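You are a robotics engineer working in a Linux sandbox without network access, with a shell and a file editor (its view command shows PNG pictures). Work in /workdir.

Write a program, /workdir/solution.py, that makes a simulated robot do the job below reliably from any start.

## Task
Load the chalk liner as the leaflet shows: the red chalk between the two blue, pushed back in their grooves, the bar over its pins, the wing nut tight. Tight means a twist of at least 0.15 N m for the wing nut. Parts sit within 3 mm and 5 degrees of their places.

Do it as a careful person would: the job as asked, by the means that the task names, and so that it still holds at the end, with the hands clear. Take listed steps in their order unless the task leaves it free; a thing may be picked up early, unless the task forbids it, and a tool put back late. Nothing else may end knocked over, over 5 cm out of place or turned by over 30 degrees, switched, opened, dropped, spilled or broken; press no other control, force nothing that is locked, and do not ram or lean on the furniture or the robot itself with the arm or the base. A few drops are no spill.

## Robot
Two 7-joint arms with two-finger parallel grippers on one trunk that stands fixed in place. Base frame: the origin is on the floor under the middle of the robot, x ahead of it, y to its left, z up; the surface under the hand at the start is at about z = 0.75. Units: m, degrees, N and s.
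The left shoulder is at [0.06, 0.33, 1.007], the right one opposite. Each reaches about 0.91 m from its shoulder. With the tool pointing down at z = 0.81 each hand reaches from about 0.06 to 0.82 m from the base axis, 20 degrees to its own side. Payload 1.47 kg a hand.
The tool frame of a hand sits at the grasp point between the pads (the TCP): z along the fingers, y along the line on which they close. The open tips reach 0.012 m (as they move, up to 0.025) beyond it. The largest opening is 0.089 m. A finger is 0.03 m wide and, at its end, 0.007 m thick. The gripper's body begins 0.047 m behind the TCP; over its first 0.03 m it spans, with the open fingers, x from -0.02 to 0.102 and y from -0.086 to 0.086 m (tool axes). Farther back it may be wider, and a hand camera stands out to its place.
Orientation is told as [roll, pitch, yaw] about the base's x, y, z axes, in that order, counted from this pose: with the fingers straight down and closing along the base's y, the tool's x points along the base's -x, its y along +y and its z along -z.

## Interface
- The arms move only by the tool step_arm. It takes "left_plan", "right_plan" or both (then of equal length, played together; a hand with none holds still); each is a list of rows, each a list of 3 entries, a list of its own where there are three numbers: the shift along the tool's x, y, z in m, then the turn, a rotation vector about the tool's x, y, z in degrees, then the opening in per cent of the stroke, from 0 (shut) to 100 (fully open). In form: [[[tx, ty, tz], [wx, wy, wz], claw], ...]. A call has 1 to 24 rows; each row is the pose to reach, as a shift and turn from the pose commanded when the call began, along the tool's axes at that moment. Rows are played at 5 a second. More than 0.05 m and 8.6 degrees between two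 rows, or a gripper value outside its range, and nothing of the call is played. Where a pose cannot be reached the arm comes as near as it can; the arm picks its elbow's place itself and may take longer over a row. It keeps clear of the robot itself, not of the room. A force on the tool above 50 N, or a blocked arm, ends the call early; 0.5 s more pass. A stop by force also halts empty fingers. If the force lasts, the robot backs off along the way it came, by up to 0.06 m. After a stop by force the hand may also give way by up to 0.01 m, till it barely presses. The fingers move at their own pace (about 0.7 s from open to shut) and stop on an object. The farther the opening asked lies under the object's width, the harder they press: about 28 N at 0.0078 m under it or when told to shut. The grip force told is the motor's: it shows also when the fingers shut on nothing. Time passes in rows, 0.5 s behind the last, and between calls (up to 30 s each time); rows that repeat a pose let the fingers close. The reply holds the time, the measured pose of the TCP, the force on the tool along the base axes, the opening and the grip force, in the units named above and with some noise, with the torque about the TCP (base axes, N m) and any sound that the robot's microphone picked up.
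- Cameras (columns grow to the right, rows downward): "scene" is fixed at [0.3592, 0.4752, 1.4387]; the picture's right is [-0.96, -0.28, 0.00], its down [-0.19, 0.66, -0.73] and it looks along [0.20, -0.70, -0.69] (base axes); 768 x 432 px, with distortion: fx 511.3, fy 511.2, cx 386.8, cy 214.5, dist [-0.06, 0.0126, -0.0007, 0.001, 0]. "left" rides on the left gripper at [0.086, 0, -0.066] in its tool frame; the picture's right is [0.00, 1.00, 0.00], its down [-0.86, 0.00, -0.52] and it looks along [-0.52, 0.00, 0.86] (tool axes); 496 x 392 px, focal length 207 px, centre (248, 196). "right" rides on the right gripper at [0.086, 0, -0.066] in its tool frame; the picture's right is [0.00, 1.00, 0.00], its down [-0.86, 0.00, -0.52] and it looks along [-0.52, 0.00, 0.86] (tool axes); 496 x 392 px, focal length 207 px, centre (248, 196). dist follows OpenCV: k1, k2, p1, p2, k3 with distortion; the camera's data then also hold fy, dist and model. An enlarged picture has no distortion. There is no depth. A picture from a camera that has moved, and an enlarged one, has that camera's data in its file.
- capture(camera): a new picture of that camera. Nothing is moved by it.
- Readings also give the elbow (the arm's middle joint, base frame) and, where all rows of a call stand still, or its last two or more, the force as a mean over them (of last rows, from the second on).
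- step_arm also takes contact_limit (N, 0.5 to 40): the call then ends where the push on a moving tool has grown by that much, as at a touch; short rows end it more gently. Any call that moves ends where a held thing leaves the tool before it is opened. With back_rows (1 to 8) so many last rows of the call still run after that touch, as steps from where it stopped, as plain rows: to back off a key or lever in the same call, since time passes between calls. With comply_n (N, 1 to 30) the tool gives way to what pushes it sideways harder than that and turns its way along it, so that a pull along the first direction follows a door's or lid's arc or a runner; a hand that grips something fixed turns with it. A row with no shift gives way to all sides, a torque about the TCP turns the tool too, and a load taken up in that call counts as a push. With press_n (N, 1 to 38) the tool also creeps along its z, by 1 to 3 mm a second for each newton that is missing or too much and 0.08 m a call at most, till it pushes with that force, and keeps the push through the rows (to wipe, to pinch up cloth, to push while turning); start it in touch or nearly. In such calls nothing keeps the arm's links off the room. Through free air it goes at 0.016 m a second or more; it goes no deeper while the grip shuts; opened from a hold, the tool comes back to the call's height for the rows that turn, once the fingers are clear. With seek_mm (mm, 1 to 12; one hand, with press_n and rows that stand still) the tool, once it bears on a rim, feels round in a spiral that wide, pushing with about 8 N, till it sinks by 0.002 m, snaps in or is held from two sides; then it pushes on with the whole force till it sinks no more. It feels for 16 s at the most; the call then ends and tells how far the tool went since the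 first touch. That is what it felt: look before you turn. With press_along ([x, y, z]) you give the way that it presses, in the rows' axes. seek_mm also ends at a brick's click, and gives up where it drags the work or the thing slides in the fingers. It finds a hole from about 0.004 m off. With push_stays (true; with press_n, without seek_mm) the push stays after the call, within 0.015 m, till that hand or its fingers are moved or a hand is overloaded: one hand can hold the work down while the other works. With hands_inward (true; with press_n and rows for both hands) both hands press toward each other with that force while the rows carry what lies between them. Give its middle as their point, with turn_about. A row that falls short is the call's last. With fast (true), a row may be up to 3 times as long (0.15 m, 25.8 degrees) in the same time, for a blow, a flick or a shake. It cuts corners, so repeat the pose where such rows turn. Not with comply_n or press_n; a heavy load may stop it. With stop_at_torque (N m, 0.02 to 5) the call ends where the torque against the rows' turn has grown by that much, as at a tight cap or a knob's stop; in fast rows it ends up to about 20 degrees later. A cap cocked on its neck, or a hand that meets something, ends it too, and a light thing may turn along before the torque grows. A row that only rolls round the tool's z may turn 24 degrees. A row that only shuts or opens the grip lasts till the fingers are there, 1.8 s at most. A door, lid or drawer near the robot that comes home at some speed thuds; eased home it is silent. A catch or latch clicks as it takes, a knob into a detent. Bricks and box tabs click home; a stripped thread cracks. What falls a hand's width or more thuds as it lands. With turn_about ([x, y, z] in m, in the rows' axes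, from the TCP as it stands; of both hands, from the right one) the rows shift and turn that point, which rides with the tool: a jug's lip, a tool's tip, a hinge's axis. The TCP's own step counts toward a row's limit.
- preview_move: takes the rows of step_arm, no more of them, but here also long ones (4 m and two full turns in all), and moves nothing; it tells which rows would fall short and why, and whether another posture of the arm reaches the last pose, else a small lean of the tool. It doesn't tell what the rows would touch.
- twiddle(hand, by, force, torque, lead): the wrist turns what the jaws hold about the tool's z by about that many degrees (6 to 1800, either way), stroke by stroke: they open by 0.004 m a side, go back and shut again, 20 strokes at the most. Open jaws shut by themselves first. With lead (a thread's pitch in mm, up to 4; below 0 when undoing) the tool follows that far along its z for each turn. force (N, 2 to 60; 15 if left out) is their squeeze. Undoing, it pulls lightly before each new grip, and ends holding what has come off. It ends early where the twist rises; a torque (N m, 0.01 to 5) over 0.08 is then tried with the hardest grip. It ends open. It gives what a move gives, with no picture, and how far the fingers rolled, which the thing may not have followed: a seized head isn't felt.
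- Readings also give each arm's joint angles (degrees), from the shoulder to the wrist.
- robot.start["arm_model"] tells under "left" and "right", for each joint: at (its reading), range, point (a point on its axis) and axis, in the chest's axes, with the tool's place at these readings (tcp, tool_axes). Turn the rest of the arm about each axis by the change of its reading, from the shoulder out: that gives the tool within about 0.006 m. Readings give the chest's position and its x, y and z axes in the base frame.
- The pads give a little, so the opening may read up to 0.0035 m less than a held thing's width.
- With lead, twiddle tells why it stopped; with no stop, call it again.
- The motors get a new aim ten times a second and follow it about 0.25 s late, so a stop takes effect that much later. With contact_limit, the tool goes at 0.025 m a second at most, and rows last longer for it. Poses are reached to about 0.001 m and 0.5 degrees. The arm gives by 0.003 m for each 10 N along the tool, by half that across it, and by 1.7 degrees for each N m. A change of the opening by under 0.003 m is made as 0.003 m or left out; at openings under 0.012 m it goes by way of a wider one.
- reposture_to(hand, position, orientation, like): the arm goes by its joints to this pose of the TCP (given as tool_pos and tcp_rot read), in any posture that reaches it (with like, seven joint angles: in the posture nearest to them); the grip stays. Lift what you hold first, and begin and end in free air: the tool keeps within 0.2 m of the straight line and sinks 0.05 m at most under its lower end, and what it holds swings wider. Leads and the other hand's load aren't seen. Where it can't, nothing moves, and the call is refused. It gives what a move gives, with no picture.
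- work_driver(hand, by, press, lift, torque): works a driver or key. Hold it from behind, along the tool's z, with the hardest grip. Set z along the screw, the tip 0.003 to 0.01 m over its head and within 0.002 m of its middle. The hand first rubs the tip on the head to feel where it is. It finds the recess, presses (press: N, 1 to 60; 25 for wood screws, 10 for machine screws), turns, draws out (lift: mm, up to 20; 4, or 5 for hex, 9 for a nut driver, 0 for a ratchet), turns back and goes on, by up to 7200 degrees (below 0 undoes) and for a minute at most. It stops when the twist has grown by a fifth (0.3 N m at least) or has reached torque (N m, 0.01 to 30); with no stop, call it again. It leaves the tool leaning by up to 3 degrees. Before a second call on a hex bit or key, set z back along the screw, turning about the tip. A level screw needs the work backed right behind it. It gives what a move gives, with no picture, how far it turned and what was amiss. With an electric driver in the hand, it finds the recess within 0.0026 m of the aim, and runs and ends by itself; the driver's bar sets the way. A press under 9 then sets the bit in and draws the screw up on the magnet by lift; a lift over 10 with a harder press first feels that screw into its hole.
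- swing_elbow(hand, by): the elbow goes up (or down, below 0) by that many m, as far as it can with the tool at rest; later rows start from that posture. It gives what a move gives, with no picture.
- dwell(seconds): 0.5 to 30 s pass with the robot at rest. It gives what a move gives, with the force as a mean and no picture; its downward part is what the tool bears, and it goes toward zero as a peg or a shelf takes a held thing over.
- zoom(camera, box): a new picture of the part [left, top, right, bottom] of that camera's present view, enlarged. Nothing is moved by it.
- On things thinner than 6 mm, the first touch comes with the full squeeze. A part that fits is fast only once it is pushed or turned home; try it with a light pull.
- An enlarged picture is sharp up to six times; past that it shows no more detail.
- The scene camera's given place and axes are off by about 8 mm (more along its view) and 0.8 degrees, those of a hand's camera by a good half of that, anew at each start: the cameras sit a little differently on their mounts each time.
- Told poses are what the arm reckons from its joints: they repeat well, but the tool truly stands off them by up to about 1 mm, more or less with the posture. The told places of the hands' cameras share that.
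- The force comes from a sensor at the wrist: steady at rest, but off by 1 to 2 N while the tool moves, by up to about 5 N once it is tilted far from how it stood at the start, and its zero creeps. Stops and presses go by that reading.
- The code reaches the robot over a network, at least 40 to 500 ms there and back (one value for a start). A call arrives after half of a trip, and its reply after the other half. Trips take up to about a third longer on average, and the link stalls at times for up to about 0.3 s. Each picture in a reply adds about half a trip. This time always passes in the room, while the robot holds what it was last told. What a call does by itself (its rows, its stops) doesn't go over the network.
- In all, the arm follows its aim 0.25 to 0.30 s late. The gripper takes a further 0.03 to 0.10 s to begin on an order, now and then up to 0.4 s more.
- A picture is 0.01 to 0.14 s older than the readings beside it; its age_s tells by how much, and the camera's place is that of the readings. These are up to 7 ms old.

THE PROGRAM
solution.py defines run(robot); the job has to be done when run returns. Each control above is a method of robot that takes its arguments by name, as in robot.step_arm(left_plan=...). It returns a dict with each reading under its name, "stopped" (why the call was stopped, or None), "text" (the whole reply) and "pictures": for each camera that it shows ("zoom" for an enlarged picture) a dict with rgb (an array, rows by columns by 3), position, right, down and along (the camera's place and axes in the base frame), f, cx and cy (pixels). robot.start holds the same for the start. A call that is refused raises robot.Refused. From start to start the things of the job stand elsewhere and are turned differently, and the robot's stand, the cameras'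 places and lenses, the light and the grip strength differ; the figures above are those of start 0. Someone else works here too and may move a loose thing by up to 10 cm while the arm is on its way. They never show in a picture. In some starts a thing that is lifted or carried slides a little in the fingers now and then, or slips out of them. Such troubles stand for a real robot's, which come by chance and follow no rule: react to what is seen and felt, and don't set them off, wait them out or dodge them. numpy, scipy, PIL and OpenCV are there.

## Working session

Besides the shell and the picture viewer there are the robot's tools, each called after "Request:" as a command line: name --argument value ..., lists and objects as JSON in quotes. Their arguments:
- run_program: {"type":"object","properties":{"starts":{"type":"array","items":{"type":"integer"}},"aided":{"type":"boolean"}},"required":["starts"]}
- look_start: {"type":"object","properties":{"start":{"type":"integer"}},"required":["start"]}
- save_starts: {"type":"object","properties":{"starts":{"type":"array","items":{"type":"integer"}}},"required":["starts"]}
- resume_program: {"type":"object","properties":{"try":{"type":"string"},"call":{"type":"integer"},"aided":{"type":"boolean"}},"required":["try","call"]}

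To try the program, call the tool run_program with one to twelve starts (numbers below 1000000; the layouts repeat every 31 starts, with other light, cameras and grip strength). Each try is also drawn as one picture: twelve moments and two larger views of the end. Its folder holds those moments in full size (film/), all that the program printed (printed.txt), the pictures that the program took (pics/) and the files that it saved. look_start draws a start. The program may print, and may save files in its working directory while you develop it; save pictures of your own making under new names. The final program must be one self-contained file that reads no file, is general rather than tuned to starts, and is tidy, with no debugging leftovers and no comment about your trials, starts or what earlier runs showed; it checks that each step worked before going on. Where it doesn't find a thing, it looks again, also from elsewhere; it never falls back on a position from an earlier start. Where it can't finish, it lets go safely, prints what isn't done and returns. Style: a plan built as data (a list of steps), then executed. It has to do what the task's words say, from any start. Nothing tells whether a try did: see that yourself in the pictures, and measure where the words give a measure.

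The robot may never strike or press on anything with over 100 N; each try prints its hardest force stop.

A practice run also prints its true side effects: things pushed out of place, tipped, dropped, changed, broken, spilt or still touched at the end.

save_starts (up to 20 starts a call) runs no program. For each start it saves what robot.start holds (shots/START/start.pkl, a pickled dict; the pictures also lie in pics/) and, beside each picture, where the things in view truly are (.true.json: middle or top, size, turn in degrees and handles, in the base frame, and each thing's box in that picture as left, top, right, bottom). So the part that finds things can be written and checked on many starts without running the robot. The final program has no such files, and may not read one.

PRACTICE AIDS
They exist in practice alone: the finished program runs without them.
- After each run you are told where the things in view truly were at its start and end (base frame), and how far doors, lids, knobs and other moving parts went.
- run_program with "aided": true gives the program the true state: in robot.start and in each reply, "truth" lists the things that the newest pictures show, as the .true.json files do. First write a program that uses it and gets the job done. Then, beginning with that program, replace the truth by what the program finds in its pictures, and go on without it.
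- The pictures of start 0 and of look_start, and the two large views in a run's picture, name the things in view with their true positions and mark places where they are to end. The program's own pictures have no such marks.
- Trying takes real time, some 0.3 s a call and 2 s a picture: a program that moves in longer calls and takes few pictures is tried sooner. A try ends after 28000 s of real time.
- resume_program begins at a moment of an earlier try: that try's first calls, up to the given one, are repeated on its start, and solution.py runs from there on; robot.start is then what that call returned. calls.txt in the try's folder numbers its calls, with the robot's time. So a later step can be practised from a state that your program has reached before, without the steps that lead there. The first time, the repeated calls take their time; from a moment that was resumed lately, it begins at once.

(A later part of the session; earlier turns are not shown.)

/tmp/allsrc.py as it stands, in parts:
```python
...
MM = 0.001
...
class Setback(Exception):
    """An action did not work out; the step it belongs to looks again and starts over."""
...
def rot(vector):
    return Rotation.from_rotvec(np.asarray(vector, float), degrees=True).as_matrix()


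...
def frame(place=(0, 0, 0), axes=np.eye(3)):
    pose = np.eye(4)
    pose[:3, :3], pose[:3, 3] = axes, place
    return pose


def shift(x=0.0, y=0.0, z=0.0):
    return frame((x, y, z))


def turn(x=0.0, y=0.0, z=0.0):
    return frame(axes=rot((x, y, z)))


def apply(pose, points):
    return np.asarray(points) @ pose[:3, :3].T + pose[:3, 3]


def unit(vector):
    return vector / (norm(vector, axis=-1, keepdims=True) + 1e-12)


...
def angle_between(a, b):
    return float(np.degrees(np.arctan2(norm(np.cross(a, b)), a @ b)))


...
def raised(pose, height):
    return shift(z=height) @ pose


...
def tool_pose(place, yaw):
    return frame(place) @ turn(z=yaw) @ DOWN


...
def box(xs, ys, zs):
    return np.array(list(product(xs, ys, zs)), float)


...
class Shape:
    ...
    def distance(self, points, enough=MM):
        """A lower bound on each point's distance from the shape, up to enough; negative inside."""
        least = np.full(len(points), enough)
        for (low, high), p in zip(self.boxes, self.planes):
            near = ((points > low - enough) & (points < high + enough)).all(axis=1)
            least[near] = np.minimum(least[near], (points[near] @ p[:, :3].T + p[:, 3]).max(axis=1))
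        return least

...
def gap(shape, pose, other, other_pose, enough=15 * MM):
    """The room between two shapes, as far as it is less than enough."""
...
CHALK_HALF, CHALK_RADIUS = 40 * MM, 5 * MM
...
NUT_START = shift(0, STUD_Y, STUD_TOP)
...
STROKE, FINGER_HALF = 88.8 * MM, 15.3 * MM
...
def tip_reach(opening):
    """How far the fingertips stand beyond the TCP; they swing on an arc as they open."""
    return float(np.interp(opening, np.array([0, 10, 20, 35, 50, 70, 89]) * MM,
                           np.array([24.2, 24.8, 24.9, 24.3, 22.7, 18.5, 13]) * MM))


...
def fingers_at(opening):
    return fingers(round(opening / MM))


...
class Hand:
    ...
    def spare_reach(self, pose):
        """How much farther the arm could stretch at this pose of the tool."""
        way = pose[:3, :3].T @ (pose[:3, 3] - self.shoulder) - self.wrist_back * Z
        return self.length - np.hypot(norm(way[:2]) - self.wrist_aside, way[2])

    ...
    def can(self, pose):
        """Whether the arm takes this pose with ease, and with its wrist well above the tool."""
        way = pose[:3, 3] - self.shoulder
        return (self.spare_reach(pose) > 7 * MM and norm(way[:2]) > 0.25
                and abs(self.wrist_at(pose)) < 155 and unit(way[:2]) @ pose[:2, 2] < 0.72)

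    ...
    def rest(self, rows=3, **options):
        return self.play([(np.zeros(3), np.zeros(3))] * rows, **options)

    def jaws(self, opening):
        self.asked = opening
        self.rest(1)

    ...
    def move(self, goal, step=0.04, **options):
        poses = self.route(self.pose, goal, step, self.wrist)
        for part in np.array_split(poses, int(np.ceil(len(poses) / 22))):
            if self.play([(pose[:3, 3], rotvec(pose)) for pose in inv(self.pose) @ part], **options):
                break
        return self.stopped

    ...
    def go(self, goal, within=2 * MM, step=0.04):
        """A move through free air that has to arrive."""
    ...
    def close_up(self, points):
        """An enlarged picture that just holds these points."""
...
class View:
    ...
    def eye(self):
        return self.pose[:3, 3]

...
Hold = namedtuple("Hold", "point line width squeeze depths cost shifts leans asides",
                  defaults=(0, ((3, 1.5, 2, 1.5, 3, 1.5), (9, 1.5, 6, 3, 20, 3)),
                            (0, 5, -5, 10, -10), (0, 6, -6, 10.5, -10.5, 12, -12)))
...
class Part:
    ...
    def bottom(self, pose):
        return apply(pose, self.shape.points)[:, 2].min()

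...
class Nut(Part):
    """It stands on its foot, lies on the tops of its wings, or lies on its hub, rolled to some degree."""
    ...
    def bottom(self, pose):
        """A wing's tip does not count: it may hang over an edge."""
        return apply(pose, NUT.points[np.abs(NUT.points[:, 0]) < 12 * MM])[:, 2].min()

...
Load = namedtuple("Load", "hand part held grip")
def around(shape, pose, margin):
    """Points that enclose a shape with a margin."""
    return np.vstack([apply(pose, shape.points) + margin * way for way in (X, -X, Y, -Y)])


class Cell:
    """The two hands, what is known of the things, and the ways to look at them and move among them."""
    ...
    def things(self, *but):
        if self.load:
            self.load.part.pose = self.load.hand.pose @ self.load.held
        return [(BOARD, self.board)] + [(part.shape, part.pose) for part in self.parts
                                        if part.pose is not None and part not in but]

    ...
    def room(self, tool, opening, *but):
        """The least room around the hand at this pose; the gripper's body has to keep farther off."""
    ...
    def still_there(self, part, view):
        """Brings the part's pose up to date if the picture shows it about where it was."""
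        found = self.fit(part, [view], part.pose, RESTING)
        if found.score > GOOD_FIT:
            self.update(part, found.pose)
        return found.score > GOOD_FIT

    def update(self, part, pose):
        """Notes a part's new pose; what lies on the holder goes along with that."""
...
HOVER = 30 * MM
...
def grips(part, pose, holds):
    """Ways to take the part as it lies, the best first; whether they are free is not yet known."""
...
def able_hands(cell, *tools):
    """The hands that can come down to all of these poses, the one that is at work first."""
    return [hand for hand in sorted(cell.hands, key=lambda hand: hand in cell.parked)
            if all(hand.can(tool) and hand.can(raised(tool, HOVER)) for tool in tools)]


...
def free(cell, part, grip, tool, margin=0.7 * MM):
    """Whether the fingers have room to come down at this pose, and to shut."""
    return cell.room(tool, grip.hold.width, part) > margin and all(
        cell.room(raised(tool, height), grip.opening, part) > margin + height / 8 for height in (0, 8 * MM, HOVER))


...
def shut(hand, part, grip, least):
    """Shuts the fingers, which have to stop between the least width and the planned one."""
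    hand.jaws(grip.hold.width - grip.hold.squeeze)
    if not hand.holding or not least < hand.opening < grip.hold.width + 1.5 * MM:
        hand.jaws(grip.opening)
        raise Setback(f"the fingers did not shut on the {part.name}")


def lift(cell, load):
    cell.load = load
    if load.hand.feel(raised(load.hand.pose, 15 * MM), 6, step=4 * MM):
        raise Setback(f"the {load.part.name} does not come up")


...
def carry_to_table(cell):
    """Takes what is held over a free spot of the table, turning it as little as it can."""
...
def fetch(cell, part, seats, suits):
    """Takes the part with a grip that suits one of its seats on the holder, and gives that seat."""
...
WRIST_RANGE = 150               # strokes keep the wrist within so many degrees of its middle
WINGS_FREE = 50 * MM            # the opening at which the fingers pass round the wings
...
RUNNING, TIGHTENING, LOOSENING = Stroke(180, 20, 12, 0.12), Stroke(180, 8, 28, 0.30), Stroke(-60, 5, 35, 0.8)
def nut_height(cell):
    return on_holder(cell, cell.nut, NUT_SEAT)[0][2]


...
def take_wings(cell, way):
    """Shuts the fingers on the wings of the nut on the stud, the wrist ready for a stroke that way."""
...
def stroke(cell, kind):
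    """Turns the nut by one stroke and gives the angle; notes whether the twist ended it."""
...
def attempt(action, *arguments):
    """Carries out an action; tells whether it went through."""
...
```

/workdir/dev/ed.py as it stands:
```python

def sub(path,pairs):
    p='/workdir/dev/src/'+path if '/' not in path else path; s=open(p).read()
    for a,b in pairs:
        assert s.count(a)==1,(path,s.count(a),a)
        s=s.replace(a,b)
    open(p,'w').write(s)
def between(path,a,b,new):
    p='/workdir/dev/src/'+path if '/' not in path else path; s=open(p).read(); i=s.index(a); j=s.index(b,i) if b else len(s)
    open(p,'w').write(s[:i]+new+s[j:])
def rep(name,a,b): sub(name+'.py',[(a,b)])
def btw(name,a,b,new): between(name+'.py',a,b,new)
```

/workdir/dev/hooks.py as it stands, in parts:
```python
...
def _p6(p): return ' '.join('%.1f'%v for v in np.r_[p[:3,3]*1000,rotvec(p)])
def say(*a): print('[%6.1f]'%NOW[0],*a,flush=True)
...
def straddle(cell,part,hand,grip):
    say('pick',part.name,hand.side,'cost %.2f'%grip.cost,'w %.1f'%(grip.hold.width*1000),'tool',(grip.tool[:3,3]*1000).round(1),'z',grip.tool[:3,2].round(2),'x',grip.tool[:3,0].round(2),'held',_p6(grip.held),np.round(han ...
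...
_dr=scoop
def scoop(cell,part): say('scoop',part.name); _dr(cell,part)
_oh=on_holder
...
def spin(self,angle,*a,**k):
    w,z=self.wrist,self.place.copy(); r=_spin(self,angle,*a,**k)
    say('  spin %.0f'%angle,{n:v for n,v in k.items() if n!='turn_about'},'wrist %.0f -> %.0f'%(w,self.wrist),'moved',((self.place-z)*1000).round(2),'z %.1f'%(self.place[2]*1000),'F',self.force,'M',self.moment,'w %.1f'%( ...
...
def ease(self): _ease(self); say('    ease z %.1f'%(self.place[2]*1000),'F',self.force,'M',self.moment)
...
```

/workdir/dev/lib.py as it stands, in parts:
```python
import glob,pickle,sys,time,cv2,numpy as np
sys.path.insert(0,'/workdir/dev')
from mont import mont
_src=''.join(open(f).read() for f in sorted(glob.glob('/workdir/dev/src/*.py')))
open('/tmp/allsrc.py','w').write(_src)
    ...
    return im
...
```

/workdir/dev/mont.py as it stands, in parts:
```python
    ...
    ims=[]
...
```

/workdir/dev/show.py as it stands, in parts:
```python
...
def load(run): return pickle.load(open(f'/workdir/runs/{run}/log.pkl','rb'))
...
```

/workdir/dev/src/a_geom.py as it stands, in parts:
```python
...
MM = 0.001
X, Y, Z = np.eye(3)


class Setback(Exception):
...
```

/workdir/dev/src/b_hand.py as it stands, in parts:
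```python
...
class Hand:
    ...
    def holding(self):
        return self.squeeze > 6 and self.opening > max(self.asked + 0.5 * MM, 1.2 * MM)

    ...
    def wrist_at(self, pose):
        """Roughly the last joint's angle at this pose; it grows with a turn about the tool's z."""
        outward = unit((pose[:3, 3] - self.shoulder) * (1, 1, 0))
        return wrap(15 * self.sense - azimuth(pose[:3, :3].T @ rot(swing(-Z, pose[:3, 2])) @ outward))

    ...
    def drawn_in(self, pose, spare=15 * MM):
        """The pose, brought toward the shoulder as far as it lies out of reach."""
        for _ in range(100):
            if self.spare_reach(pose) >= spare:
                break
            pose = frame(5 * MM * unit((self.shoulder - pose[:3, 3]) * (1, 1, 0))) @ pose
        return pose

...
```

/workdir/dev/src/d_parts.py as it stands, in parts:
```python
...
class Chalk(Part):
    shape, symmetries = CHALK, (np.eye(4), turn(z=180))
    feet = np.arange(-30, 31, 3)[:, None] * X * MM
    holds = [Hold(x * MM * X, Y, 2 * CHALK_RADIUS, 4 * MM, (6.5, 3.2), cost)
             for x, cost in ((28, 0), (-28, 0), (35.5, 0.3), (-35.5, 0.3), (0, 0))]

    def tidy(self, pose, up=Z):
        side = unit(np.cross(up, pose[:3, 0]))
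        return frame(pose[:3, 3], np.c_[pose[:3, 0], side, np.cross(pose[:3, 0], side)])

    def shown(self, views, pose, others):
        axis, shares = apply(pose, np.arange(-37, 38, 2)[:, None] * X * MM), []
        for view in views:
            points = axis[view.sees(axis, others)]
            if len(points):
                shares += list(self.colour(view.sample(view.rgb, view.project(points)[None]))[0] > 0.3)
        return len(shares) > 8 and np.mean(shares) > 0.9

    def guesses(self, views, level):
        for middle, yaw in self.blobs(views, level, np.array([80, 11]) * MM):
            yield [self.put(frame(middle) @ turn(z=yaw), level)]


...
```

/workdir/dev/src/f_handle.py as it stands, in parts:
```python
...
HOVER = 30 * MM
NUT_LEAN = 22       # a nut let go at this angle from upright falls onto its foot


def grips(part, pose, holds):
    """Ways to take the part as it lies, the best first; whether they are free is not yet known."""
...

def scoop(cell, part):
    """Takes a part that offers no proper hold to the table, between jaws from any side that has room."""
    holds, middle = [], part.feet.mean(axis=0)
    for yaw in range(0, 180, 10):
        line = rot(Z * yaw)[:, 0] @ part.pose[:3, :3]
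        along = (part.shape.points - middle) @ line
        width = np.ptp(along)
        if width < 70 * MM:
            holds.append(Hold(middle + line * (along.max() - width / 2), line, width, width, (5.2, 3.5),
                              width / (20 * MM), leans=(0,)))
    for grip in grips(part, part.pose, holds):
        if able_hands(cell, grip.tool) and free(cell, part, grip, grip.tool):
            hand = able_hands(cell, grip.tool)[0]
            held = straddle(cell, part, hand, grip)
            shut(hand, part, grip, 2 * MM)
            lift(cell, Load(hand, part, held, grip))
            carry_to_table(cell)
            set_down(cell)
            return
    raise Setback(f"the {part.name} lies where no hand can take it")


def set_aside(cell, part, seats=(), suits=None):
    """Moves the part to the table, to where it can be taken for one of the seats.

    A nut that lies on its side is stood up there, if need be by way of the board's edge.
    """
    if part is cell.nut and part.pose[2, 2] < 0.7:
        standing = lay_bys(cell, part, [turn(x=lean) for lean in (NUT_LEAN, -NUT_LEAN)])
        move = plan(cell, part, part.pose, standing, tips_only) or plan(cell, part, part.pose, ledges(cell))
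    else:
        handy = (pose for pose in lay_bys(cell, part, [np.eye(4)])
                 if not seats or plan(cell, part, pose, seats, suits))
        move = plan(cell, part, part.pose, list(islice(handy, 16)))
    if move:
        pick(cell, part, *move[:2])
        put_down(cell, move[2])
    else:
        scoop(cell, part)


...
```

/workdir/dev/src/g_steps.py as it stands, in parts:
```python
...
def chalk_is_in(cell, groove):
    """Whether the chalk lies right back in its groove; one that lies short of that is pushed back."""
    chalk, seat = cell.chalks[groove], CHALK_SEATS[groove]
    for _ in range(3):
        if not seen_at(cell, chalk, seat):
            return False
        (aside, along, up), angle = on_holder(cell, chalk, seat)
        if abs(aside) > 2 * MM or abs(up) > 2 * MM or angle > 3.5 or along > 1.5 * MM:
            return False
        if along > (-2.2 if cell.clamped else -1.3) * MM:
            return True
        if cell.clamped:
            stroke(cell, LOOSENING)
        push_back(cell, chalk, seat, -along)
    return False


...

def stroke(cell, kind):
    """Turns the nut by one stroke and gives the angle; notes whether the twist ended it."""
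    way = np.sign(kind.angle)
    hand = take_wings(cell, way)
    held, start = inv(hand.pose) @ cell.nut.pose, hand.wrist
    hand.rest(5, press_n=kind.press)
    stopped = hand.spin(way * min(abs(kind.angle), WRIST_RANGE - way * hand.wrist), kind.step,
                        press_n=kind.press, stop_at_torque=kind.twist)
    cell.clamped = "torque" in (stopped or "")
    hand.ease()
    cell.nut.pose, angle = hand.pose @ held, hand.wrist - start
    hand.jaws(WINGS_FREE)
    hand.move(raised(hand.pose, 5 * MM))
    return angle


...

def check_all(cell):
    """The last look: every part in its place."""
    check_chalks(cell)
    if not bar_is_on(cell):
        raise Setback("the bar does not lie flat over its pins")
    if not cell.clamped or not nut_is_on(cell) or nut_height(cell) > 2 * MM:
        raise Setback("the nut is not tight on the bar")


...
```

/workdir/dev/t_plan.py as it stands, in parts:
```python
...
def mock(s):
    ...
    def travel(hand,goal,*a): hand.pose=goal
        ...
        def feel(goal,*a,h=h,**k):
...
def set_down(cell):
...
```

```bash
cd /workdir; grep -v on_holder runs/030_start14/printed.txt | grep -A60 "== start_nut" | cut -c1-230 | head -70; cat dev/t_plan.py; cat dev/xb.sh dev/x_base.py; ls dev
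```

```text
[ 341.7] == start_nut ()
[ 353.3]   confirm wing nut #48 True best 0.62 817.3 59.9 768.9 86.5 45.8 67.6
[ 353.3] scoop wing nut
[ 353.3] pick wing nut left cost 5.32 w 32.1 tool [818.5  54.2 792. ] z [ 0.58  0.1  -0.81] x [0.8  0.14 0.59] held -13.7 -5.9 18.6 -54.5 27.5 -53.9 [ -7.  71.  70.  45. -63.  90. -45.]
[ 364.3]   see wing nut #49 True score 0.66 n 196 moved [-1.1 -2.1 -0. ] at 816.1 57.9 768.9 86.3 45.8 67.7
[ 369.5]   see wing nut #50 True score 0.69 n 196 moved [0.1 0.3 0.1] at 816.2 58.2 769.0 86.2 45.8 67.5
  setback: the fingers did not shut on the wing nut
[ 373.8] == make_safe ()
[ 375.5] == ready_holder ()
[ 385.4]   confirm holder #51 True best 0.75 724.3 -123.3 763.5 -0.3 0.0 -0.0
[ 387.4]   see holder #52 score 0.73 n 342 moved [-0.   0.6  0.2] at 724.3 -122.7 763.7 -0.4 -0.1 0.0
[ 387.4]   see bar #52 True score 0.81 n 200 moved [ 0.  -0.   0.1] at 724.0 -144.8 788.1 0.1 -0.1 -0.0
done: the holder found and clear
[ 387.4] == seat_chalk (2,)
[ 390.1]   see holder #53 score 0.73 n 341 moved [-0.1 -0.3  0. ] at 724.2 -123.1 763.7 -0.4 -0.0 -0.0
[ 390.1]   see blue chalk #53 True score 0.95 n 65 moved [-0.  -0.1 -0.1] at 758.9 -185.8 778.7 0.0 0.0 -90.1
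done: a blue chalk back in the far groove
[ 390.1] == seat_chalk (1,)
[ 391.9]   see holder #54 score 0.72 n 336 moved [0.1 0.1 0. ] at 724.3 -122.9 763.8 -0.4 -0.1 -0.0
[ 391.9]   see red chalk #54 True score 0.91 n 76 moved [-0.1 -0.1 -0.2] at 724.4 -185.6 778.7 0.0 0.0 -89.4
done: the red chalk back in the middle groove
[ 391.9] == seat_chalk (0,)
[ 393.8]   see holder #55 score 0.73 n 342 moved [ 0.  -0.1 -0.1] at 724.3 -123.0 763.7 -0.4 -0.1 -0.0
[ 393.8]   see blue chalk #55 True score 0.80 n 76 moved [ 0.1  0.1 -0. ] at 689.3 -185.5 778.7 0.0 0.0 -89.8
done: a blue chalk back in the near groove
[ 393.8] == seat_bar ()
[ 395.9]   see holder #56 score 0.71 n 344 moved [ 0. -0.  0.] at 724.3 -123.0 763.7 -0.4 -0.1 -0.0
[ 395.9]   see bar #56 True score 0.81 n 197 moved [-0.  0. -0.] at 724.0 -145.0 788.2 0.0 -0.2 -0.0
done: the bar over its pins
[ 395.9] == check_chalks ()
[ 397.9]   see holder #57 score 0.72 n 340 moved [-0.   0.1  0. ] at 724.3 -122.9 763.8 -0.4 -0.1 -0.0
[ 397.9]   see blue chalk #57 True score 0.82 n 76 moved [-0.1 -0.1 -0.1] at 689.2 -185.5 778.8 0.0 0.0 -89.7
[ 399.7]   see holder #58 score 0.74 n 342 moved [-0.1 -0.2 -0.1] at 724.2 -123.1 763.7 -0.4 -0.1 -0.0
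[ 399.7]   see red chalk #58 True score 0.90 n 76 moved [-0.   0.1  0. ] at 724.3 -185.8 778.7 0.0 0.0 -89.4
[ 401.5]   see holder #59 score 0.72 n 342 moved [-0.1  0.  -0. ] at 724.1 -123.0 763.7 -0.4 0.0 -0.0
[ 401.5]   see blue chalk #59 True score 0.95 n 65 moved [-0.  -0.   0.1] at 758.8 -185.8 778.7 0.0 0.0 -90.1
done: the chalks still right back
[ 401.5] == start_nut ()
[ 411.8]   confirm wing nut #60 True best 0.66 826.5 56.6 768.9 87.5 42.1 64.3
[ 411.8] scoop wing nut
  setback: the wing nut lies where no hand can take it
[ 411.8] == make_safe ()
[ 411.8] == ready_holder ()
[ 426.9]   confirm holder #61 True best 0.75 723.9 -123.2 763.4 -0.2 0.0 -0.0
[ 429.0]   see holder #62 score 0.72 n 341 moved [0.3 0.2 0.3] at 724.3 -123.0 763.7 -0.3 -0.2 -0.0
[ 429.0]   see bar #62 True score 0.80 n 199 moved [ 0. -0.  0.] at 724.0 -145.1 788.1 0.0 -0.2 -0.0
done: the holder found and clear
[ 429.0] == seat_chalk (2,)
[ 430.9]   see holder #63 score 0.72 n 343 moved [-0.1 -0.1 -0. ] at 724.2 -123.1 763.7 -0.3 -0.1 -0.0
[ 430.9]   see blue chalk #63 True score 0.94 n 65 moved [-0.  0. -0.] at 758.9 -185.8 778.7 0.0 0.0 -90.1
done: a blue chalk back in the far groove
[ 430.9] == seat_chalk (1,)
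[ 432.7]   see holder #64 score 0.73 n 340 moved [-0.   0.1  0. ] at 724.2 -123.0 763.7 -0.4 -0.1 -0.0
[ 432.7]   see red chalk #64 True score 0.91 n 76 moved [0. 0. 0.] at 724.3 -185.7 778.7 0.0 0.0 -89.5
done: the red chalk back in the middle groove
[ 432.7] == seat_chalk (0,)
[ 434.6]   see holder #65 score 0.72 n 340 moved [-0.  0.  0.] at 724.2 -123.0 763.7 -0.4 -0.1 -0.0
[ 434.6]   see blue chalk #65 True score 0.81 n 76 moved [0.1 0.1 0. ] at 689.2 -185.5 778.7 0.0 0.0 -89.8
done: a blue chalk back in the near groove
[ 434.6] == seat_bar ()
[ 436.3]   see holder #66 score 0.72 n 343 moved [ 0.1 -0.  -0. ] at 724.3 -123.1 763.7 -0.3 -0.1 -0.0
[ 436.3]   see bar #66 True score 0.81 n 199 moved [ 0.   0.  -0.1] at 724.1 -145.1 788.0 0.0 -0.1 -0.0
done: the bar over its pins
[ 436.3] == check_chalks ()
[ 438.2]   see holder #67 score 0.72 n 343 moved [-0.2 -0.1  0. ] at 724.1 -123.2 763.7 -0.4 -0.1 -0.0
[ 438.2]   see blue chalk #67 True score 0.81 n 76 moved [ 0.  0. -0.] at 689.1 -185.7 778.7 0.0 0.0 -89.7
[ 440.1]   see holder #68 score 0.72 n 343 moved [ 0.1 -0.  -0. ] at 724.2 -123.2 763.7 -0.4 -0.1 0.0
[ 440.1]   see red chalk #68 True score 0.92 n 76 moved [-0.  -0.1 -0. ] at 724.3 -185.9 778.7 0.0 0.0 -89.4
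[ 441.9]   see holder #69 score 0.73 n 345 moved [-0.1 -0.   0. ] at 724.1 -123.2 763.7 -0.5 0.0 -0.0
[ 441.9]   see blue chalk #69 True score 0.95 n 65 moved [ 0.  -0.  -0.1] at 758.8 -185.9 778.7 0.0 0.0 -90.1
import sys; sys.path.insert(0,'/workdir/dev')
from lib import *
import json, lib
def truth(s):
    T={}
    for f in glob.glob(f'/workdir/shots/{s}/pics/*.true.json'):
        j=json.load(open(f))
        for t in (j if isinstance(j,list) else j.get('things',j)): T[t['name']]=t
    return T
OUT=[]
def mock(s):
    T=truth(s); b=np.array(T['clamp bar']['centre'][:2])+(0.005,-0.195)
    class R: start=pickle.load(open(f'/workdir/shots/{s}/start.pkl','rb'))
    c=Cell(R); c.board=shift(*b,0.762); c.holder.pose=shift(*b,0.763); c.bar.pose=c.holder.pose@BAR_SEAT
    for k in range(3): c.chalks[k].pose=c.holder.pose@CHALK_SEATS[k]
    c.parked={c.left}; c.locate=lambda part: None
    def travel(hand,goal,*a): hand.pose=goal
    c.travel=travel
    for h in c.hands:
        def feel(goal,*a,h=h,**k):
            if norm((goal-h.pose)[:2,3])>0.02: OUT.append('by %s;'%((goal-h.pose)[:2,3]*1000).round())
            h.pose=goal; return False
        h.feel=feel; h.move=lambda *a,**k: None
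    return c,T
def pick(cell,part,hand,grip):
    cell.load=Load(hand,part,grip.held,grip); cell.parked=set(cell.hands)-{hand}
    OUT.append('%s %s c%.1f t%.0f'%(hand.side[0],['pinch','tips','ends'][[h is grip.hold for h in part.holds].index(True)] if part is cell.nut else '',grip.cost,angle_between(grip.tool[:3,2],-Z)))
def put_down(cell,goal):
    l=cell.load; cell.load=None; t=goal@inv(l.held)
    if goal[2,3]>0.76: goal=frame(goal[:3,3]-0.0009*X)@turn(y=-8)@frame(-goal[:3,3])@goal
    l.part.pose=l.part.rests(goal,partial(cell.level,l.part))[0]
    OUT.append('-> %s tilt %.0f;'%('LEDGE' if goal[2,3]>0.76 else 'table',angle_between(t[:3,2],-Z)))
def straddle(cell,part,hand,grip): OUT.append('%s SCOOP w%.0f c%.1f z%s;'%(hand.side[0],grip.hold.width*1000,grip.cost,grip.tool[:3,2].round(1))); hand.pose=grip.tool; return grip.held
def set_down(cell):
    l=cell.load; cell.load=None; p=l.hand.pose@l.held; l.part.pose=l.part.rests(p,partial(cell.level,l.part))[0]
    if abs(l.part.pose[2,0])<0.1: l.part.pose=l.part.rests(l.part.pose@turn(z=16),partial(cell.level,l.part))[0]
lib.pick,lib.put_down,lib.straddle,lib.shut,lib.set_down=pick,put_down,straddle,lambda *a:None,set_down
if __name__=='__main__':
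  for s in map(int,sys.argv[2:]):
    for k in map(int,sys.argv[1]):
      for flip in (0,180):
        c,T=mock(s); n=T['wing nut']; OUT.clear()
        R=turn(z=n['yaw']+flip)@turn(*swing(Nut.ups[k],Z))
        c.nut.pose=c.nut.put(frame(n['centre'])@R@frame(-NUT.middle),partial(c.level,c.nut))
        t=time.time()
        try: fetch(c,c.nut,[NUT_START@turn(z=y) for y in range(0,360,30)],square_pinch)
        except Setback as e: OUT.append(str(e))
        print(s,k,flip,'%.1fs'%(time.time()-t),' '.join(OUT),flush=True)
#!/bin/bash
cd /workdir; cat dev/src/*.py dev/hooks.py dev/x_head.py $1 > solution.py; python3 -c "import solution"

def _run(robot):
    cell=Cell(robot); find_board(cell); prepare(cell,'right'); prepare(cell,'left'); cell.locate(cell.holder); cell.locate(cell.nut)
    h=cell.left; h.rest(1)
    pickle.dump(dict(board=cell.board,mounts=[h.mount for h in cell.hands],parts=[p.pose for p in cell.parts],start=robot.start,parked=[h.side for h in cell.parked]),open('state.pkl','wb'))
base.py
build.sh
collect.py
ed.py
hooks.py
lib.py
m_l.npy
m_r.npy
mont.py
mot0.py
orth.py
show.py
src
t_cal.py
t_find.py
t_hold.py
t_ik.py
t_nut.py
t_nut2.py
t_ov.py
t_ov2.py
t_plan.py
t_why.py
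tri.py
tri2.py
vis0.py
x1.py
x2.py
x3.py
x4.py
x6.py
x_base.py
x_head.py
xb.sh
```

```bash
cd /workdir; cat dev/lib.py | head -20; cat dev/x_head.py; cat dev/t_why.py; grep -n "wing nut" runs/030_start14/printed.txt | head; grep -n "" runs/030_start14/calls.txt | sed -n '1,5p'; awk '$0 ~ /34[0-9]\.[0-9]/' runs/030_start14/calls.txt | head
```

```text
import glob,pickle,sys,time,cv2,numpy as np
sys.path.insert(0,'/workdir/dev')
from mont import mont
_src=''.join(open(f).read() for f in sorted(glob.glob('/workdir/dev/src/*.py')))
open('/tmp/allsrc.py','w').write(_src)
exec(compile(_src,'/tmp/allsrc.py','exec'))
np.set_printoptions(precision=4,suppress=True,linewidth=160)
def overlay(view,items,scale=1,text='',fingers=False):
    im=np.ascontiguousarray(view.rgb[:,:,::-1].astype(np.uint8))
    if scale!=1: im=cv2.resize(im,None,fx=scale,fy=scale,interpolation=cv2.INTER_CUBIC)
    cols=[(0,255,255),(255,0,255),(0,255,0),(255,255,0),(255,255,255),(0,0,255)]
    for k,(shape,pose) in enumerate(items):
        idx,_=shape.edges_seen(apply(inv(pose),view.eye)); pts=apply(pose,shape.at[idx])
        if not fingers: pts=pts[view.sees(pts)]
        for u,v in (view.project(pts)+0.5)*scale-0.5:
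            if abs(u)<5000 and abs(v)<5000: cv2.circle(im,(int(round(u*16)),int(round(v*16))),12,cols[k%6],-1,cv2.LINE_AA,4)
    cv2.putText(im,text,(3,15),0,0.5,(0,255,255),1)
    return im
def p6(pose): return np.r_[pose[:3,3]*1000,rotvec(pose)].round(2)

def restore(robot,run):
    s=pickle.load(open(f'/workdir/runs/{run}/state.pkl','rb')); now=dict(robot.start)
    class R:
        start={**s['start'],**{k:v for k,v in now.items() if k!='pictures'}}
        def __getattr__(self,n): return getattr(robot,n)
    cell=Cell(R()); cell.board=s['board']
    for h,m in zip(cell.hands,s['mounts']): h.mount=m
    for p,q in zip(cell.parts,s['parts']): p.pose=q
    cell.parked={h for h in cell.hands if h.side in s['parked']}
    return cell
def snap(cell,hand,part,tag='',m=12*MM):
    v=hand.close_up(around(part.shape,part.pose,m))
    f=fit([v],part.shape,part.pose,(4,4,4,15,15,15),(),part.colour)
    say('snap #%d'%v.n,tag,'%.2f'%f.score,_p6(f.pose),'up',f.pose[2,:3].round(2),'w %.1f'%(hand.opening*1000),'sq',hand.squeeze,'F',hand.force,'z %.1f'%(hand.place[2]*1000)); return f
def refit(cell,hand,part,tag=''):
    f=snap(cell,hand,part,tag); part.pose=cell.nut.put(f.pose,partial(cell.level,part)); return f
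from t_plan import *
for s in map(int,sys.argv[2:]):
  for k in map(int,sys.argv[1]):
    c,T=mock(s); n=T['wing nut']; R=turn(z=n['yaw'])@turn(*swing(Nut.ups[k],Z))
    c.nut.pose=c.nut.put(frame(n['centre'])@R@frame(-NUT.middle),partial(c.level,c.nut))
    print(s,k,'rel',(apply(inv(c.board),c.nut.place)*1000).round(),n['yaw'])
    for hold,name in zip(Nut.holds[1:],('tips','ends')):
        rows=[]
        for g in grips(c.nut,c.nut.pose):
            if g.hold is not hold or g.cost>3.6: continue
            t=g.tool; F=fingers_at(g.opening)
            rows.append((min(gap(F,t,BOARD,c.board),gap(fingers_at(hold.width),t,BOARD,c.board))*1000,gap(GRIPPER,t,SURROUNDINGS,c.board,0.05)*1000,gap(F,t,SURROUNDINGS,c.board)*1000,c.left.spare_reach(raised(t,HOVER))*1000,c.left.wrist_at(t),g.cost))
        rows=np.array(rows); 
        if len(rows): print('  ',name); print(rows[np.argsort(-np.minimum(rows[:,0],np.minimum(rows[:,1]-6,rows[:,3]-7)))[:3]].round(1))
117:[ 353.3]   confirm wing nut #48 True best 0.62 817.3 59.9 768.9 86.5 45.8 67.6
118:[ 353.3] scoop wing nut
119:[ 353.3] pick wing nut left cost 5.32 w 32.1 tool [818.5  54.2 792. ] z [ 0.58  0.1  -0.81] x [0.8  0.14 0.59] held -13.7 -5.9 18.6 -54.5 27.5 -53.9 [ -7.  71.  70.  45. -63.  90. -45.]
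120:[ 364.3]   see wing nut #49 True score 0.66 n 196 moved [-1.1 -2.1 -0. ] at 816.1 57.9 768.9 86.3 45.8 67.7
121:[ 369.5]   see wing nut #50 True score 0.69 n 196 moved [0.1 0.3 0.1] at 816.2 58.2 769.0 86.2 45.8 67.5
122:  setback: the fingers did not shut on the wing nut
170:[ 411.8]   confirm wing nut #60 True best 0.66 826.5 56.6 768.9 87.5 42.1 64.3
171:[ 411.8] scoop wing nut
172:  setback: the wing nut lies where no hand can take it
220:[ 452.3]   confirm wing nut #70 True best 0.65 826.4 56.8 768.9 87.5 42.0 64.3
1:1 4.3 s step_arm
2:2 8.7 s step_arm
3:3 11.9 s reposture_to
4:4 16.2 s step_arm
5:5 20.6 s step_arm
188 340.3 s zoom
189 341.7 s step_arm
190 342.1 s zoom
191 343.8 s step_arm
192 345.3 s step_arm
193 348.9 s step_arm
```

```bash
cd /workdir; cat > dev/t_far.py <<'E'
from t_plan import *
for name,p in (('orig',(816.2,58.2,769.0,86.2,45.8,67.5)),('moved',(826.5,56.6,768.9,87.5,42.1,64.3))):
    c,T=mock(14); c.nut.pose=frame(np.array(p[:3])*MM,rot(p[3:]))
    print(name,'axes',c.nut.pose[:3,:3].round(2).T.tolist(),'rel',(apply(inv(c.board),c.nut.place)*1000).round())
    rows=[]
    for g in grips(c.nut,c.nut.pose,[Nut.tips]):
        t=g.tool
        if c.left.can(t) and c.left.can(raised(t,HOVER)):
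            rows.append((min(c.room(t,g.opening,c.nut),c.room(t,g.hold.width,c.nut))*1000,c.room(raised(t,8*MM),g.opening,c.nut)*1000,c.room(raised(t,HOVER),g.opening,c.nut)*1000,g.cost,angle_between(t[:3,2],-Z),*(apply(g.held,g.hold.point)*1000),c.left.spare_reach(t)*1000))
    rows=np.array(rows); print(rows[np.argsort(-rows[:,0])[:10]].round(1))
E
cd dev; python3 t_far.py; cd ..; python3 dev/show.py 030_start14 2 1.2 48 49 50 60
```

```text
orig axes [[0.3, 0.91, 0.27], [-0.08, -0.26, 0.96], [0.95, -0.31, -0.0]] rel [ 99. 180.   7.]
[[-0.9 -4.9 15.   4.4 38.9  0.  -0.  19.1 45.2]
 [-1.  -5.  15.   3.6 28.5  6.  -0.  19.1 12.7]
 [-1.5 -5.5 15.   4.1 28.5 10.5 -0.  20.6 17.4]
 [-2.  -6.  15.   4.6 28.5 12.  -0.  20.6 18.8]
 [-2.3 -5.8 15.   4.  38.9  0.  -0.  17.3 44. ]
 [-2.6 -6.  15.   3.2 28.5  6.  -0.  17.3 12. ]
 [-2.8 -5.8 15.   3.7 28.5 10.5 -0.  19.1 16.8]
 [-3.1 -6.  14.9  5.  38.9  6.  -0.  20.6 50.6]
 [-3.4 -5.9 14.6  4.2 28.5 12.  -0.  19.1 18.1]
 [-4.3 -5.7 13.7  4.6 38.9  6.  -0.  19.1 49.6]]
moved axes [[0.37, 0.89, 0.28], [-0.1, -0.26, 0.96], [0.92, -0.38, -0.0]] rel [109. 178.   7.]
[[-1.1 -5.1 13.9  4.4 39.   0.   0.  19.1 38.9]
 [-1.2 -5.2 12.7  3.6 28.6  6.   0.  19.1  7.4]
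 [-1.7 -5.7 14.2  4.1 28.6 10.5  0.  20.6 12.1]
 [-2.3 -5.8 15.   4.6 28.6 12.   0.  20.6 13.5]
 [-2.5 -5.9 12.6  4.  39.   0.   0.  17.3 37.6]
 [-3.  -5.7 13.4  3.7 28.6 10.5  0.  19.1 11.5]
 [-3.4 -5.9 14.3  5.  39.   6.   0.  20.6 44.3]
 [-3.6 -5.9 14.4  4.2 28.6 12.   0.  19.1 12.8]
 [-4.5 -5.9 13.3  4.6 39.   6.   0.  19.1 43.3]
 [-4.6 -5.9 12.5  3.3 28.6 10.5  0.  17.3 10.6]]
```

View /workdir/pics/a.png

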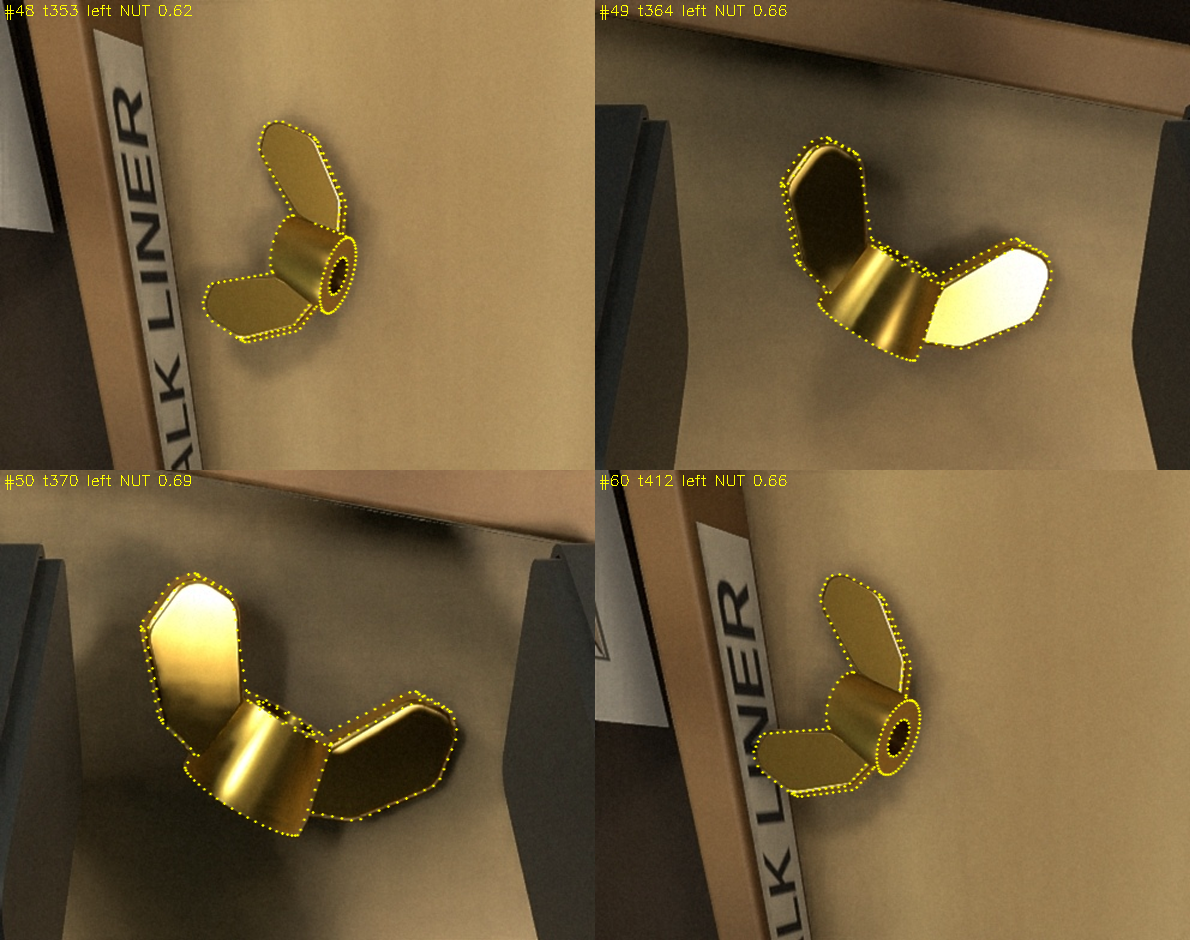

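```bash
cd /workdir; cp -r dev/src /tmp/src_030; cat > /tmp/e1.py <<'E'
import sys; sys.path.insert(0,'/workdir/dev')
from ed import *
rep('b_hand','return self.squeeze > 6 and','return self.squeeze > 2.5 and')
rep('d_parts','2 * CHALK_RADIUS, 4 * MM, (6.5, 3.2), cost)','2 * CHALK_RADIUS, 5.5 * MM, (6.5, 3.2), cost)')
rep('g_steps','nut_height(cell) > 2 * MM:\n        raise Setback("the nut is not tight','nut_height(cell) > 3.5 * MM:\n        raise Setback("the nut is not tight')
btw('g_steps','def stroke(cell, kind):','def check_all','''def stroke(cell, kind, home):
    """Turns the nut by one stroke and gives the angle; notes whether the twist ended it.

    The loose holder creeps a little with each stroke, so it is drawn back till the nut is at home.
    """
    way = np.sign(kind.angle)
    hand = take_wings(cell, way)
    held, start, place = inv(hand.pose) @ cell.nut.pose, hand.wrist, hand.place
    hand.rest(5, press_n=kind.press)
    stopped = hand.spin(way * min(abs(kind.angle), WRIST_RANGE - way * hand.wrist), kind.step,
                        press_n=kind.press, stop_at_torque=kind.twist)
    cell.clamped, angle = "torque" in (stopped or ""), hand.wrist - start
    hand.ease()
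    astray = (home - hand.place) * LEVEL
    if norm(astray) > 8 * MM:
        hand.feel(frame(unit(astray) * 8 * MM) @ hand.pose, 6, step=2 * MM)
    cell.update(cell.holder, frame((hand.place - place) * LEVEL) @ cell.holder.pose)
    cell.nut.pose = hand.pose @ held
    hand.jaws(WINGS_FREE)
    hand.move(raised(hand.pose, 5 * MM))
    return angle


def run_nut_down(cell):
    """Screws the nut on lightly till it stands just above the bar."""
    home = cell.nut.place
    for _ in range(30):
        if cell.clamped or nut_height(cell) < 1.6 * MM:
            return
        stroke(cell, RUNNING, home)
    raise Setback("the nut does not run down the stud")


def tighten(cell):
    """Turns the nut till the twist is reached, and makes sure that it is reached again at once."""
    reached, home = False, cell.nut.place
    for _ in range(20):
        if stroke(cell, TIGHTENING, home) < 25 and reached and cell.clamped:
            return
        reached = cell.clamped
    raise Setback("the nut does not come tight")


''')
rep('g_steps','stroke(cell, LOOSENING)','stroke(cell, LOOSENING, cell.nut.place)')
rep('a_geom','X, Y, Z = np.eye(3)\n','X, Y, Z = np.eye(3)\nLEVEL = X + Y       # times a vector: its level part\n')
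rep('b_hand','self.shoulder) * (1, 1, 0))\n        return wrap','self.shoulder) * LEVEL)\n        return wrap')
rep('b_hand','pose[:3, 3]) * (1, 1, 0))) @ pose','pose[:3, 3]) * LEVEL)) @ pose')
btw('f_handle','def scoop(cell, part):','def set_aside','''def scoop(cell, part):
    """Takes a part that offers no proper hold to the table, between jaws from a narrow side that has room."""
    holds, middle = [], part.feet.mean(axis=0)
    for yaw in range(0, 180, 10):
        line = rot(Z * yaw)[:, 0] @ part.pose[:3, :3]
        along = (part.shape.points - middle) @ line
        width = np.ptp(along)
        holds.append(Hold(middle + line * (along.max() - width / 2), line, width, width, (5.2, 3.5),
                          width / (20 * MM), leans=(0,)))
    widest = min(hold.width for hold in holds) + SCOOP_SLACK
    for grip in grips(part, part.pose, [hold for hold in holds if hold.width < widest]):
        if able_hands(cell, grip.tool) and free(cell, part, grip, grip.tool):
            hand = able_hands(cell, grip.tool)[0]
            held = straddle(cell, part, hand, grip)
            shut(hand, part, grip, 2 * MM)
            lift(cell, Load(hand, part, held, grip))
            carry_to_table(cell)
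            set_down(cell)
            return True
    return False


def rakings(cell, part):
    """Ways to draw a part inward with a corner of the shut fingers: (catch, hand, tool, pull), the best first."""
    claw, points, found = fingers_at(0), apply(part.pose, part.shape.at), []
    for hand, yaw, tilt in product(cell.hands, range(-60, 61, 20), (12, 24, 36)):
        along = turn(z=yaw)
        pull = -RAKE * along[:3, 0]
        slant = along @ tool_pose((0, 0, 0), 180) @ turn(y=tilt) @ shift(FINGER_HALF, 0, -tip_reach(0))
        if not hand.can(raised(frame(part.place) @ slant, HOVER)) or any(
                gap(part.shape, frame(pull * share + 3 * MM * Z) @ part.pose, *thing) < MM
                for share, thing in product((0.3, 0.6, 1), cell.things(part))):
            continue
        for corner in box(np.arange(-4, 25, 2), np.arange(-12, 13, 3), (2, 4, 6, 8)) * MM:
            tool = shift(*part.place[:2], part.bottom(part.pose)) @ frame(apply(along, corner)) @ slant
            if claw.distance(apply(inv(tool), points), 2 * MM).min() > MM:
                caught = claw.distance(apply(inv(frame(pull / 5) @ tool), points)) < -0.5 * MM
                found.append((caught.mean(), hand, tool, pull))
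    return sorted((way for way in found if way[0] > 0.01), key=lambda way: -way[0])


def rake(cell, part):
    """Draws a part that no jaws can take toward the robot."""
    for _, hand, tool, pull in rakings(cell, part):
        if hand.can(raised(tool, HOVER)) and all(cell.room(frame(pull * share) @ tool, 0, part) > MM
                                                 for share in (0, 0.5, 1)):
            hand.asked, before = 0, part.place
            cell.travel(hand, raised(tool, HOVER))
            cell.still_there(part, hand.close_up(around(part.shape, part.pose, 10 * MM)))
            tool = frame((part.place - before) * LEVEL) @ tool
            hand.go(raised(tool, 14 * MM), 0.7 * MM)
            hand.feel(tool, 2.5, step=2 * MM)
            hand.feel(frame(pull) @ hand.pose, 5)
            hand.move(raised(hand.pose, HOVER), 10 * MM)
            part.pose = frame(pull / 2) @ part.pose
            return
    raise Setback(f"the {part.name} lies where no hand can take it")


''')
rep('f_handle','''    else:
        scoop(cell, part)
''','''    elif not scoop(cell, part):
        rake(cell, part)
''')
rep('f_handle','falls onto its foot\n','falls onto its foot\nSCOOP_SLACK = 10 * MM   # jaws that meet a part this much wider than it need be would squeeze it out\nRAKE = 40 * MM\n')
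E
python3 /tmp/e1.py
python3 - <<'E'
import sys; sys.path.insert(0,'/workdir/dev')
from ed import *
sub('/workdir/dev/hooks.py',[("def scoop(cell,part): say('scoop',part.name); _dr(cell,part)","def scoop(cell,part): say('scoop',part.name); return _dr(cell,part)\n_rk=rake\ndef rake(cell,part): say('rake',part.name); _rk(cell,part); h=[h for h in cell.hands if h not in cell.parked][0]; say('  raked',h.side,_p6(h.pose),np.round(h.joints))")])
E
grep -h "scoop" -A1 runs/02[2-9]*/printed.txt runs/030*/printed.txt | grep pick | cut -c1-130
cat > dev/t_far.py <<'E'
from t_plan import *
for name,p in (('orig',(816.2,58.2,769.0,86.2,45.8,67.5)),('moved',(826.5,56.6,768.9,87.5,42.1,64.3))):
    c,T=mock(14); c.nut.pose=frame(np.array(p[:3])*MM,rot(p[3:]))
    t=time.time(); ws=rakings(c,c.nut); print(name,len(ws),time.time()-t); n=0
    for k,(s,hand,tool,pull) in enumerate(ws):
        if hand.can(raised(tool,HOVER)) and all(c.room(frame(pull*share)@tool,0,c.nut)>MM for share in (0,0.5,1)):
            print(k,round(s,3),hand.side,'corner',(apply(tool,(-FINGER_HALF,0,tip_reach(0)))*1000).round(1),'z',tool[:3,2].round(2),(pull*1000).round(),'%.1fs'%(time.time()-t)); n+=1
            if n>5: break
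E
cd dev; python3 t_far.py
```

```text
[ 270.6] pick wing nut left cost 1.73 w 31.0 tool [677.5 171.9 787.6] z [ 0.  0. -1.] x [-1.  0.  0.] held -9.8 6.9 19.3 -35.1 95.
[ 284.6] pick wing nut left cost 1.62 w 26.2 tool [678.5 137.2 788.3] z [ 0. -0. -1.] x [-0.98 -0.17  0.  ] held -12.9 -9.6 19.4 -
[ 353.3] pick wing nut left cost 5.32 w 32.1 tool [818.5  54.2 792. ] z [ 0.58  0.1  -0.81] x [0.8  0.14 0.59] held -13.7 -5.9 18.
[ 286.5] pick wing nut left cost 2.14 w 24.8 tool [757.2  79.1 789.6] z [ 0.1  -0.02 -0.99] x [ 0.98 -0.17  0.1 ] held 1.9 -9.6 21
orig 303 0.7174437046051025
2 0.091 left corner [824.8  48.8 770.5] z [ 0.29 -0.51 -0.81] [-20.  35.   0.] 0.7s
7 0.078 left corner [822.2  47.3 770.5] z [ 0.29 -0.51 -0.81] [-20.  35.   0.] 0.7s
10 0.074 left corner [827.4  50.3 770.5] z [ 0.29 -0.51 -0.81] [-20.  35.   0.] 0.7s
14 0.072 left corner [829.   51.6 770.5] z [ 0.45 -0.38 -0.81] [-31.  26.   0.] 0.7s
31 0.066 left corner [817.   44.3 768.5] z [ 0.29 -0.51 -0.81] [-20.  35.   0.] 0.7s
32 0.066 left corner [827.1  49.3 770.5] z [ 0.45 -0.38 -0.81] [-31.  26.   0.] 0.8s
moved 191 0.4233722686767578
176 0.011 left corner [829.8  41.5 770.4] z [ 0.45 -0.38 -0.81] [-31.  26.   0.] 0.6s
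```

```bash
cd /workdir; grep -v on_holder runs/026_start6/printed.txt | grep -B2 -A12 "270.6. scoop" | cut -c1-150; grep -l "270.6. scoop" runs/*/printed.txt
python3 - <<'E'
import sys; sys.path.insert(0,'/workdir/dev')
from ed import *
rep('f_handle','found.append((caught.mean(), hand','found.append((caught.mean() * along[0, 0], hand')
rep('f_handle','if way[0] > 0.01)','if way[0] > 0.005)')
E
cat >> dev/x_head.py <<'E'
def from_log(robot,run,start,t,parked):
    L=pickle.load(open(f'/workdir/runs/{run}/log.pkl','rb')); now=dict(robot.start); s0=pickle.load(open(f'/workdir/shots/{start}/start.pkl','rb'))
    class R:
        start={**s0,**{k:v for k,v in now.items() if k!='pictures'}}
        def __getattr__(self,n): return getattr(robot,n)
    cell=Cell(R()); e=[e for e in L if e['t']>=t][0]; cell.board=e['board']
    for h in cell.hands: h.mount=[e for e in L if e['side']==h.side][-1]['mount'] if sum(e['side']==h.side for e in L)>4 else h.mount
    for p,q in zip(cell.parts,e['parts']): p.pose=q
    cell.parked={h for h in cell.hands if h.side in parked}
    return cell
E
cat > dev/x7.py <<'E'
def _run(robot):
    cell=from_log(robot,'030_start14',14,345,['left'])
    for _ in range(3):
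        if attempt(lambda cell: fetch(cell,cell.nut,[NUT_START@turn(z=y) for y in range(0,360,30)],square_pinch),cell): break
        attempt(make_safe,cell)
E
dev/xb.sh dev/x7.py
```

```text
[ 267.5] == start_nut ()
[ 270.6]   confirm wing nut #44 True best 0.68 687.3 178.8 768.4 73.6 -54.4 -31.7
[ 270.6] scoop wing nut
[ 270.6] pick wing nut left cost 1.73 w 31.0 tool [677.5 171.9 787.6] z [ 0.  0. -1.] x [-1.  0.  0.] held -9.8 6.9 19.3 -35.1 95.2 -81.7
[ 278.6]   see wing nut #45 True score 0.63 n 196 moved [ 0.2 -0.2 -0. ] at 687.4 178.5 768.3 73.6 -54.5 -32.3
[ 281.9]   see wing nut #46 True score 0.60 n 198 moved [ 0.2  0.1 -0.1] at 687.6 178.6 768.3 73.8 -54.1 -31.8
[ 295.5] STOP left stopped in row 14 (left hand): the force on the tool changed by as much as was asked; the commanded pose now l at [413.1  32.8 775.
[ 301.9]   confirm wing nut #47 True best 0.53 416.9 40.3 756.4 89.0 -14.0 11.2
[ 301.9] pick wing nut left cost 1.50 w 17.3 tool [416.6  31.7 775.9] z [-0. -0. -1.] x [ 1.   -0.03  0.  ] held 0.0 -8.6 19.5 -89.4 12.6 12.6
[ 311.1]   see wing nut #48 True score 0.66 n 150 moved [ 1.  -0.2  0. ] at 417.9 40.1 756.4 88.9 -15.3 9.7
[ 315.5]   see wing nut #49 True score 0.60 n 149 moved [-0.4  0.1 -0. ] at 417.6 40.2 756.4 88.8 -15.1 9.5
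[ 319.0]   held #50 -1.3 -8.5 20.4 -88.1 12.1 11.8 score ['0.63', '0.64'] w 17.3
[ 319.0] put_down 496.0 -175.0 768.4 89.3 -12.7 12.4 tool z [ 0.01 -0.02 -1.  ] x [ 1.   -0.01  0.01] wrist_at -64
[ 325.0]   held #51 -1.6 -8.5 21.3 -89.3 11.0 11.9 score ['0.64', '0.63'] w 17.3
[ 329.2] STOP left stopped in row 7 (left hand): the force on the tool changed by as much as was asked; the commanded pose now li at [ 497.5 -182.9  7
runs/026_start6/printed.txt
```

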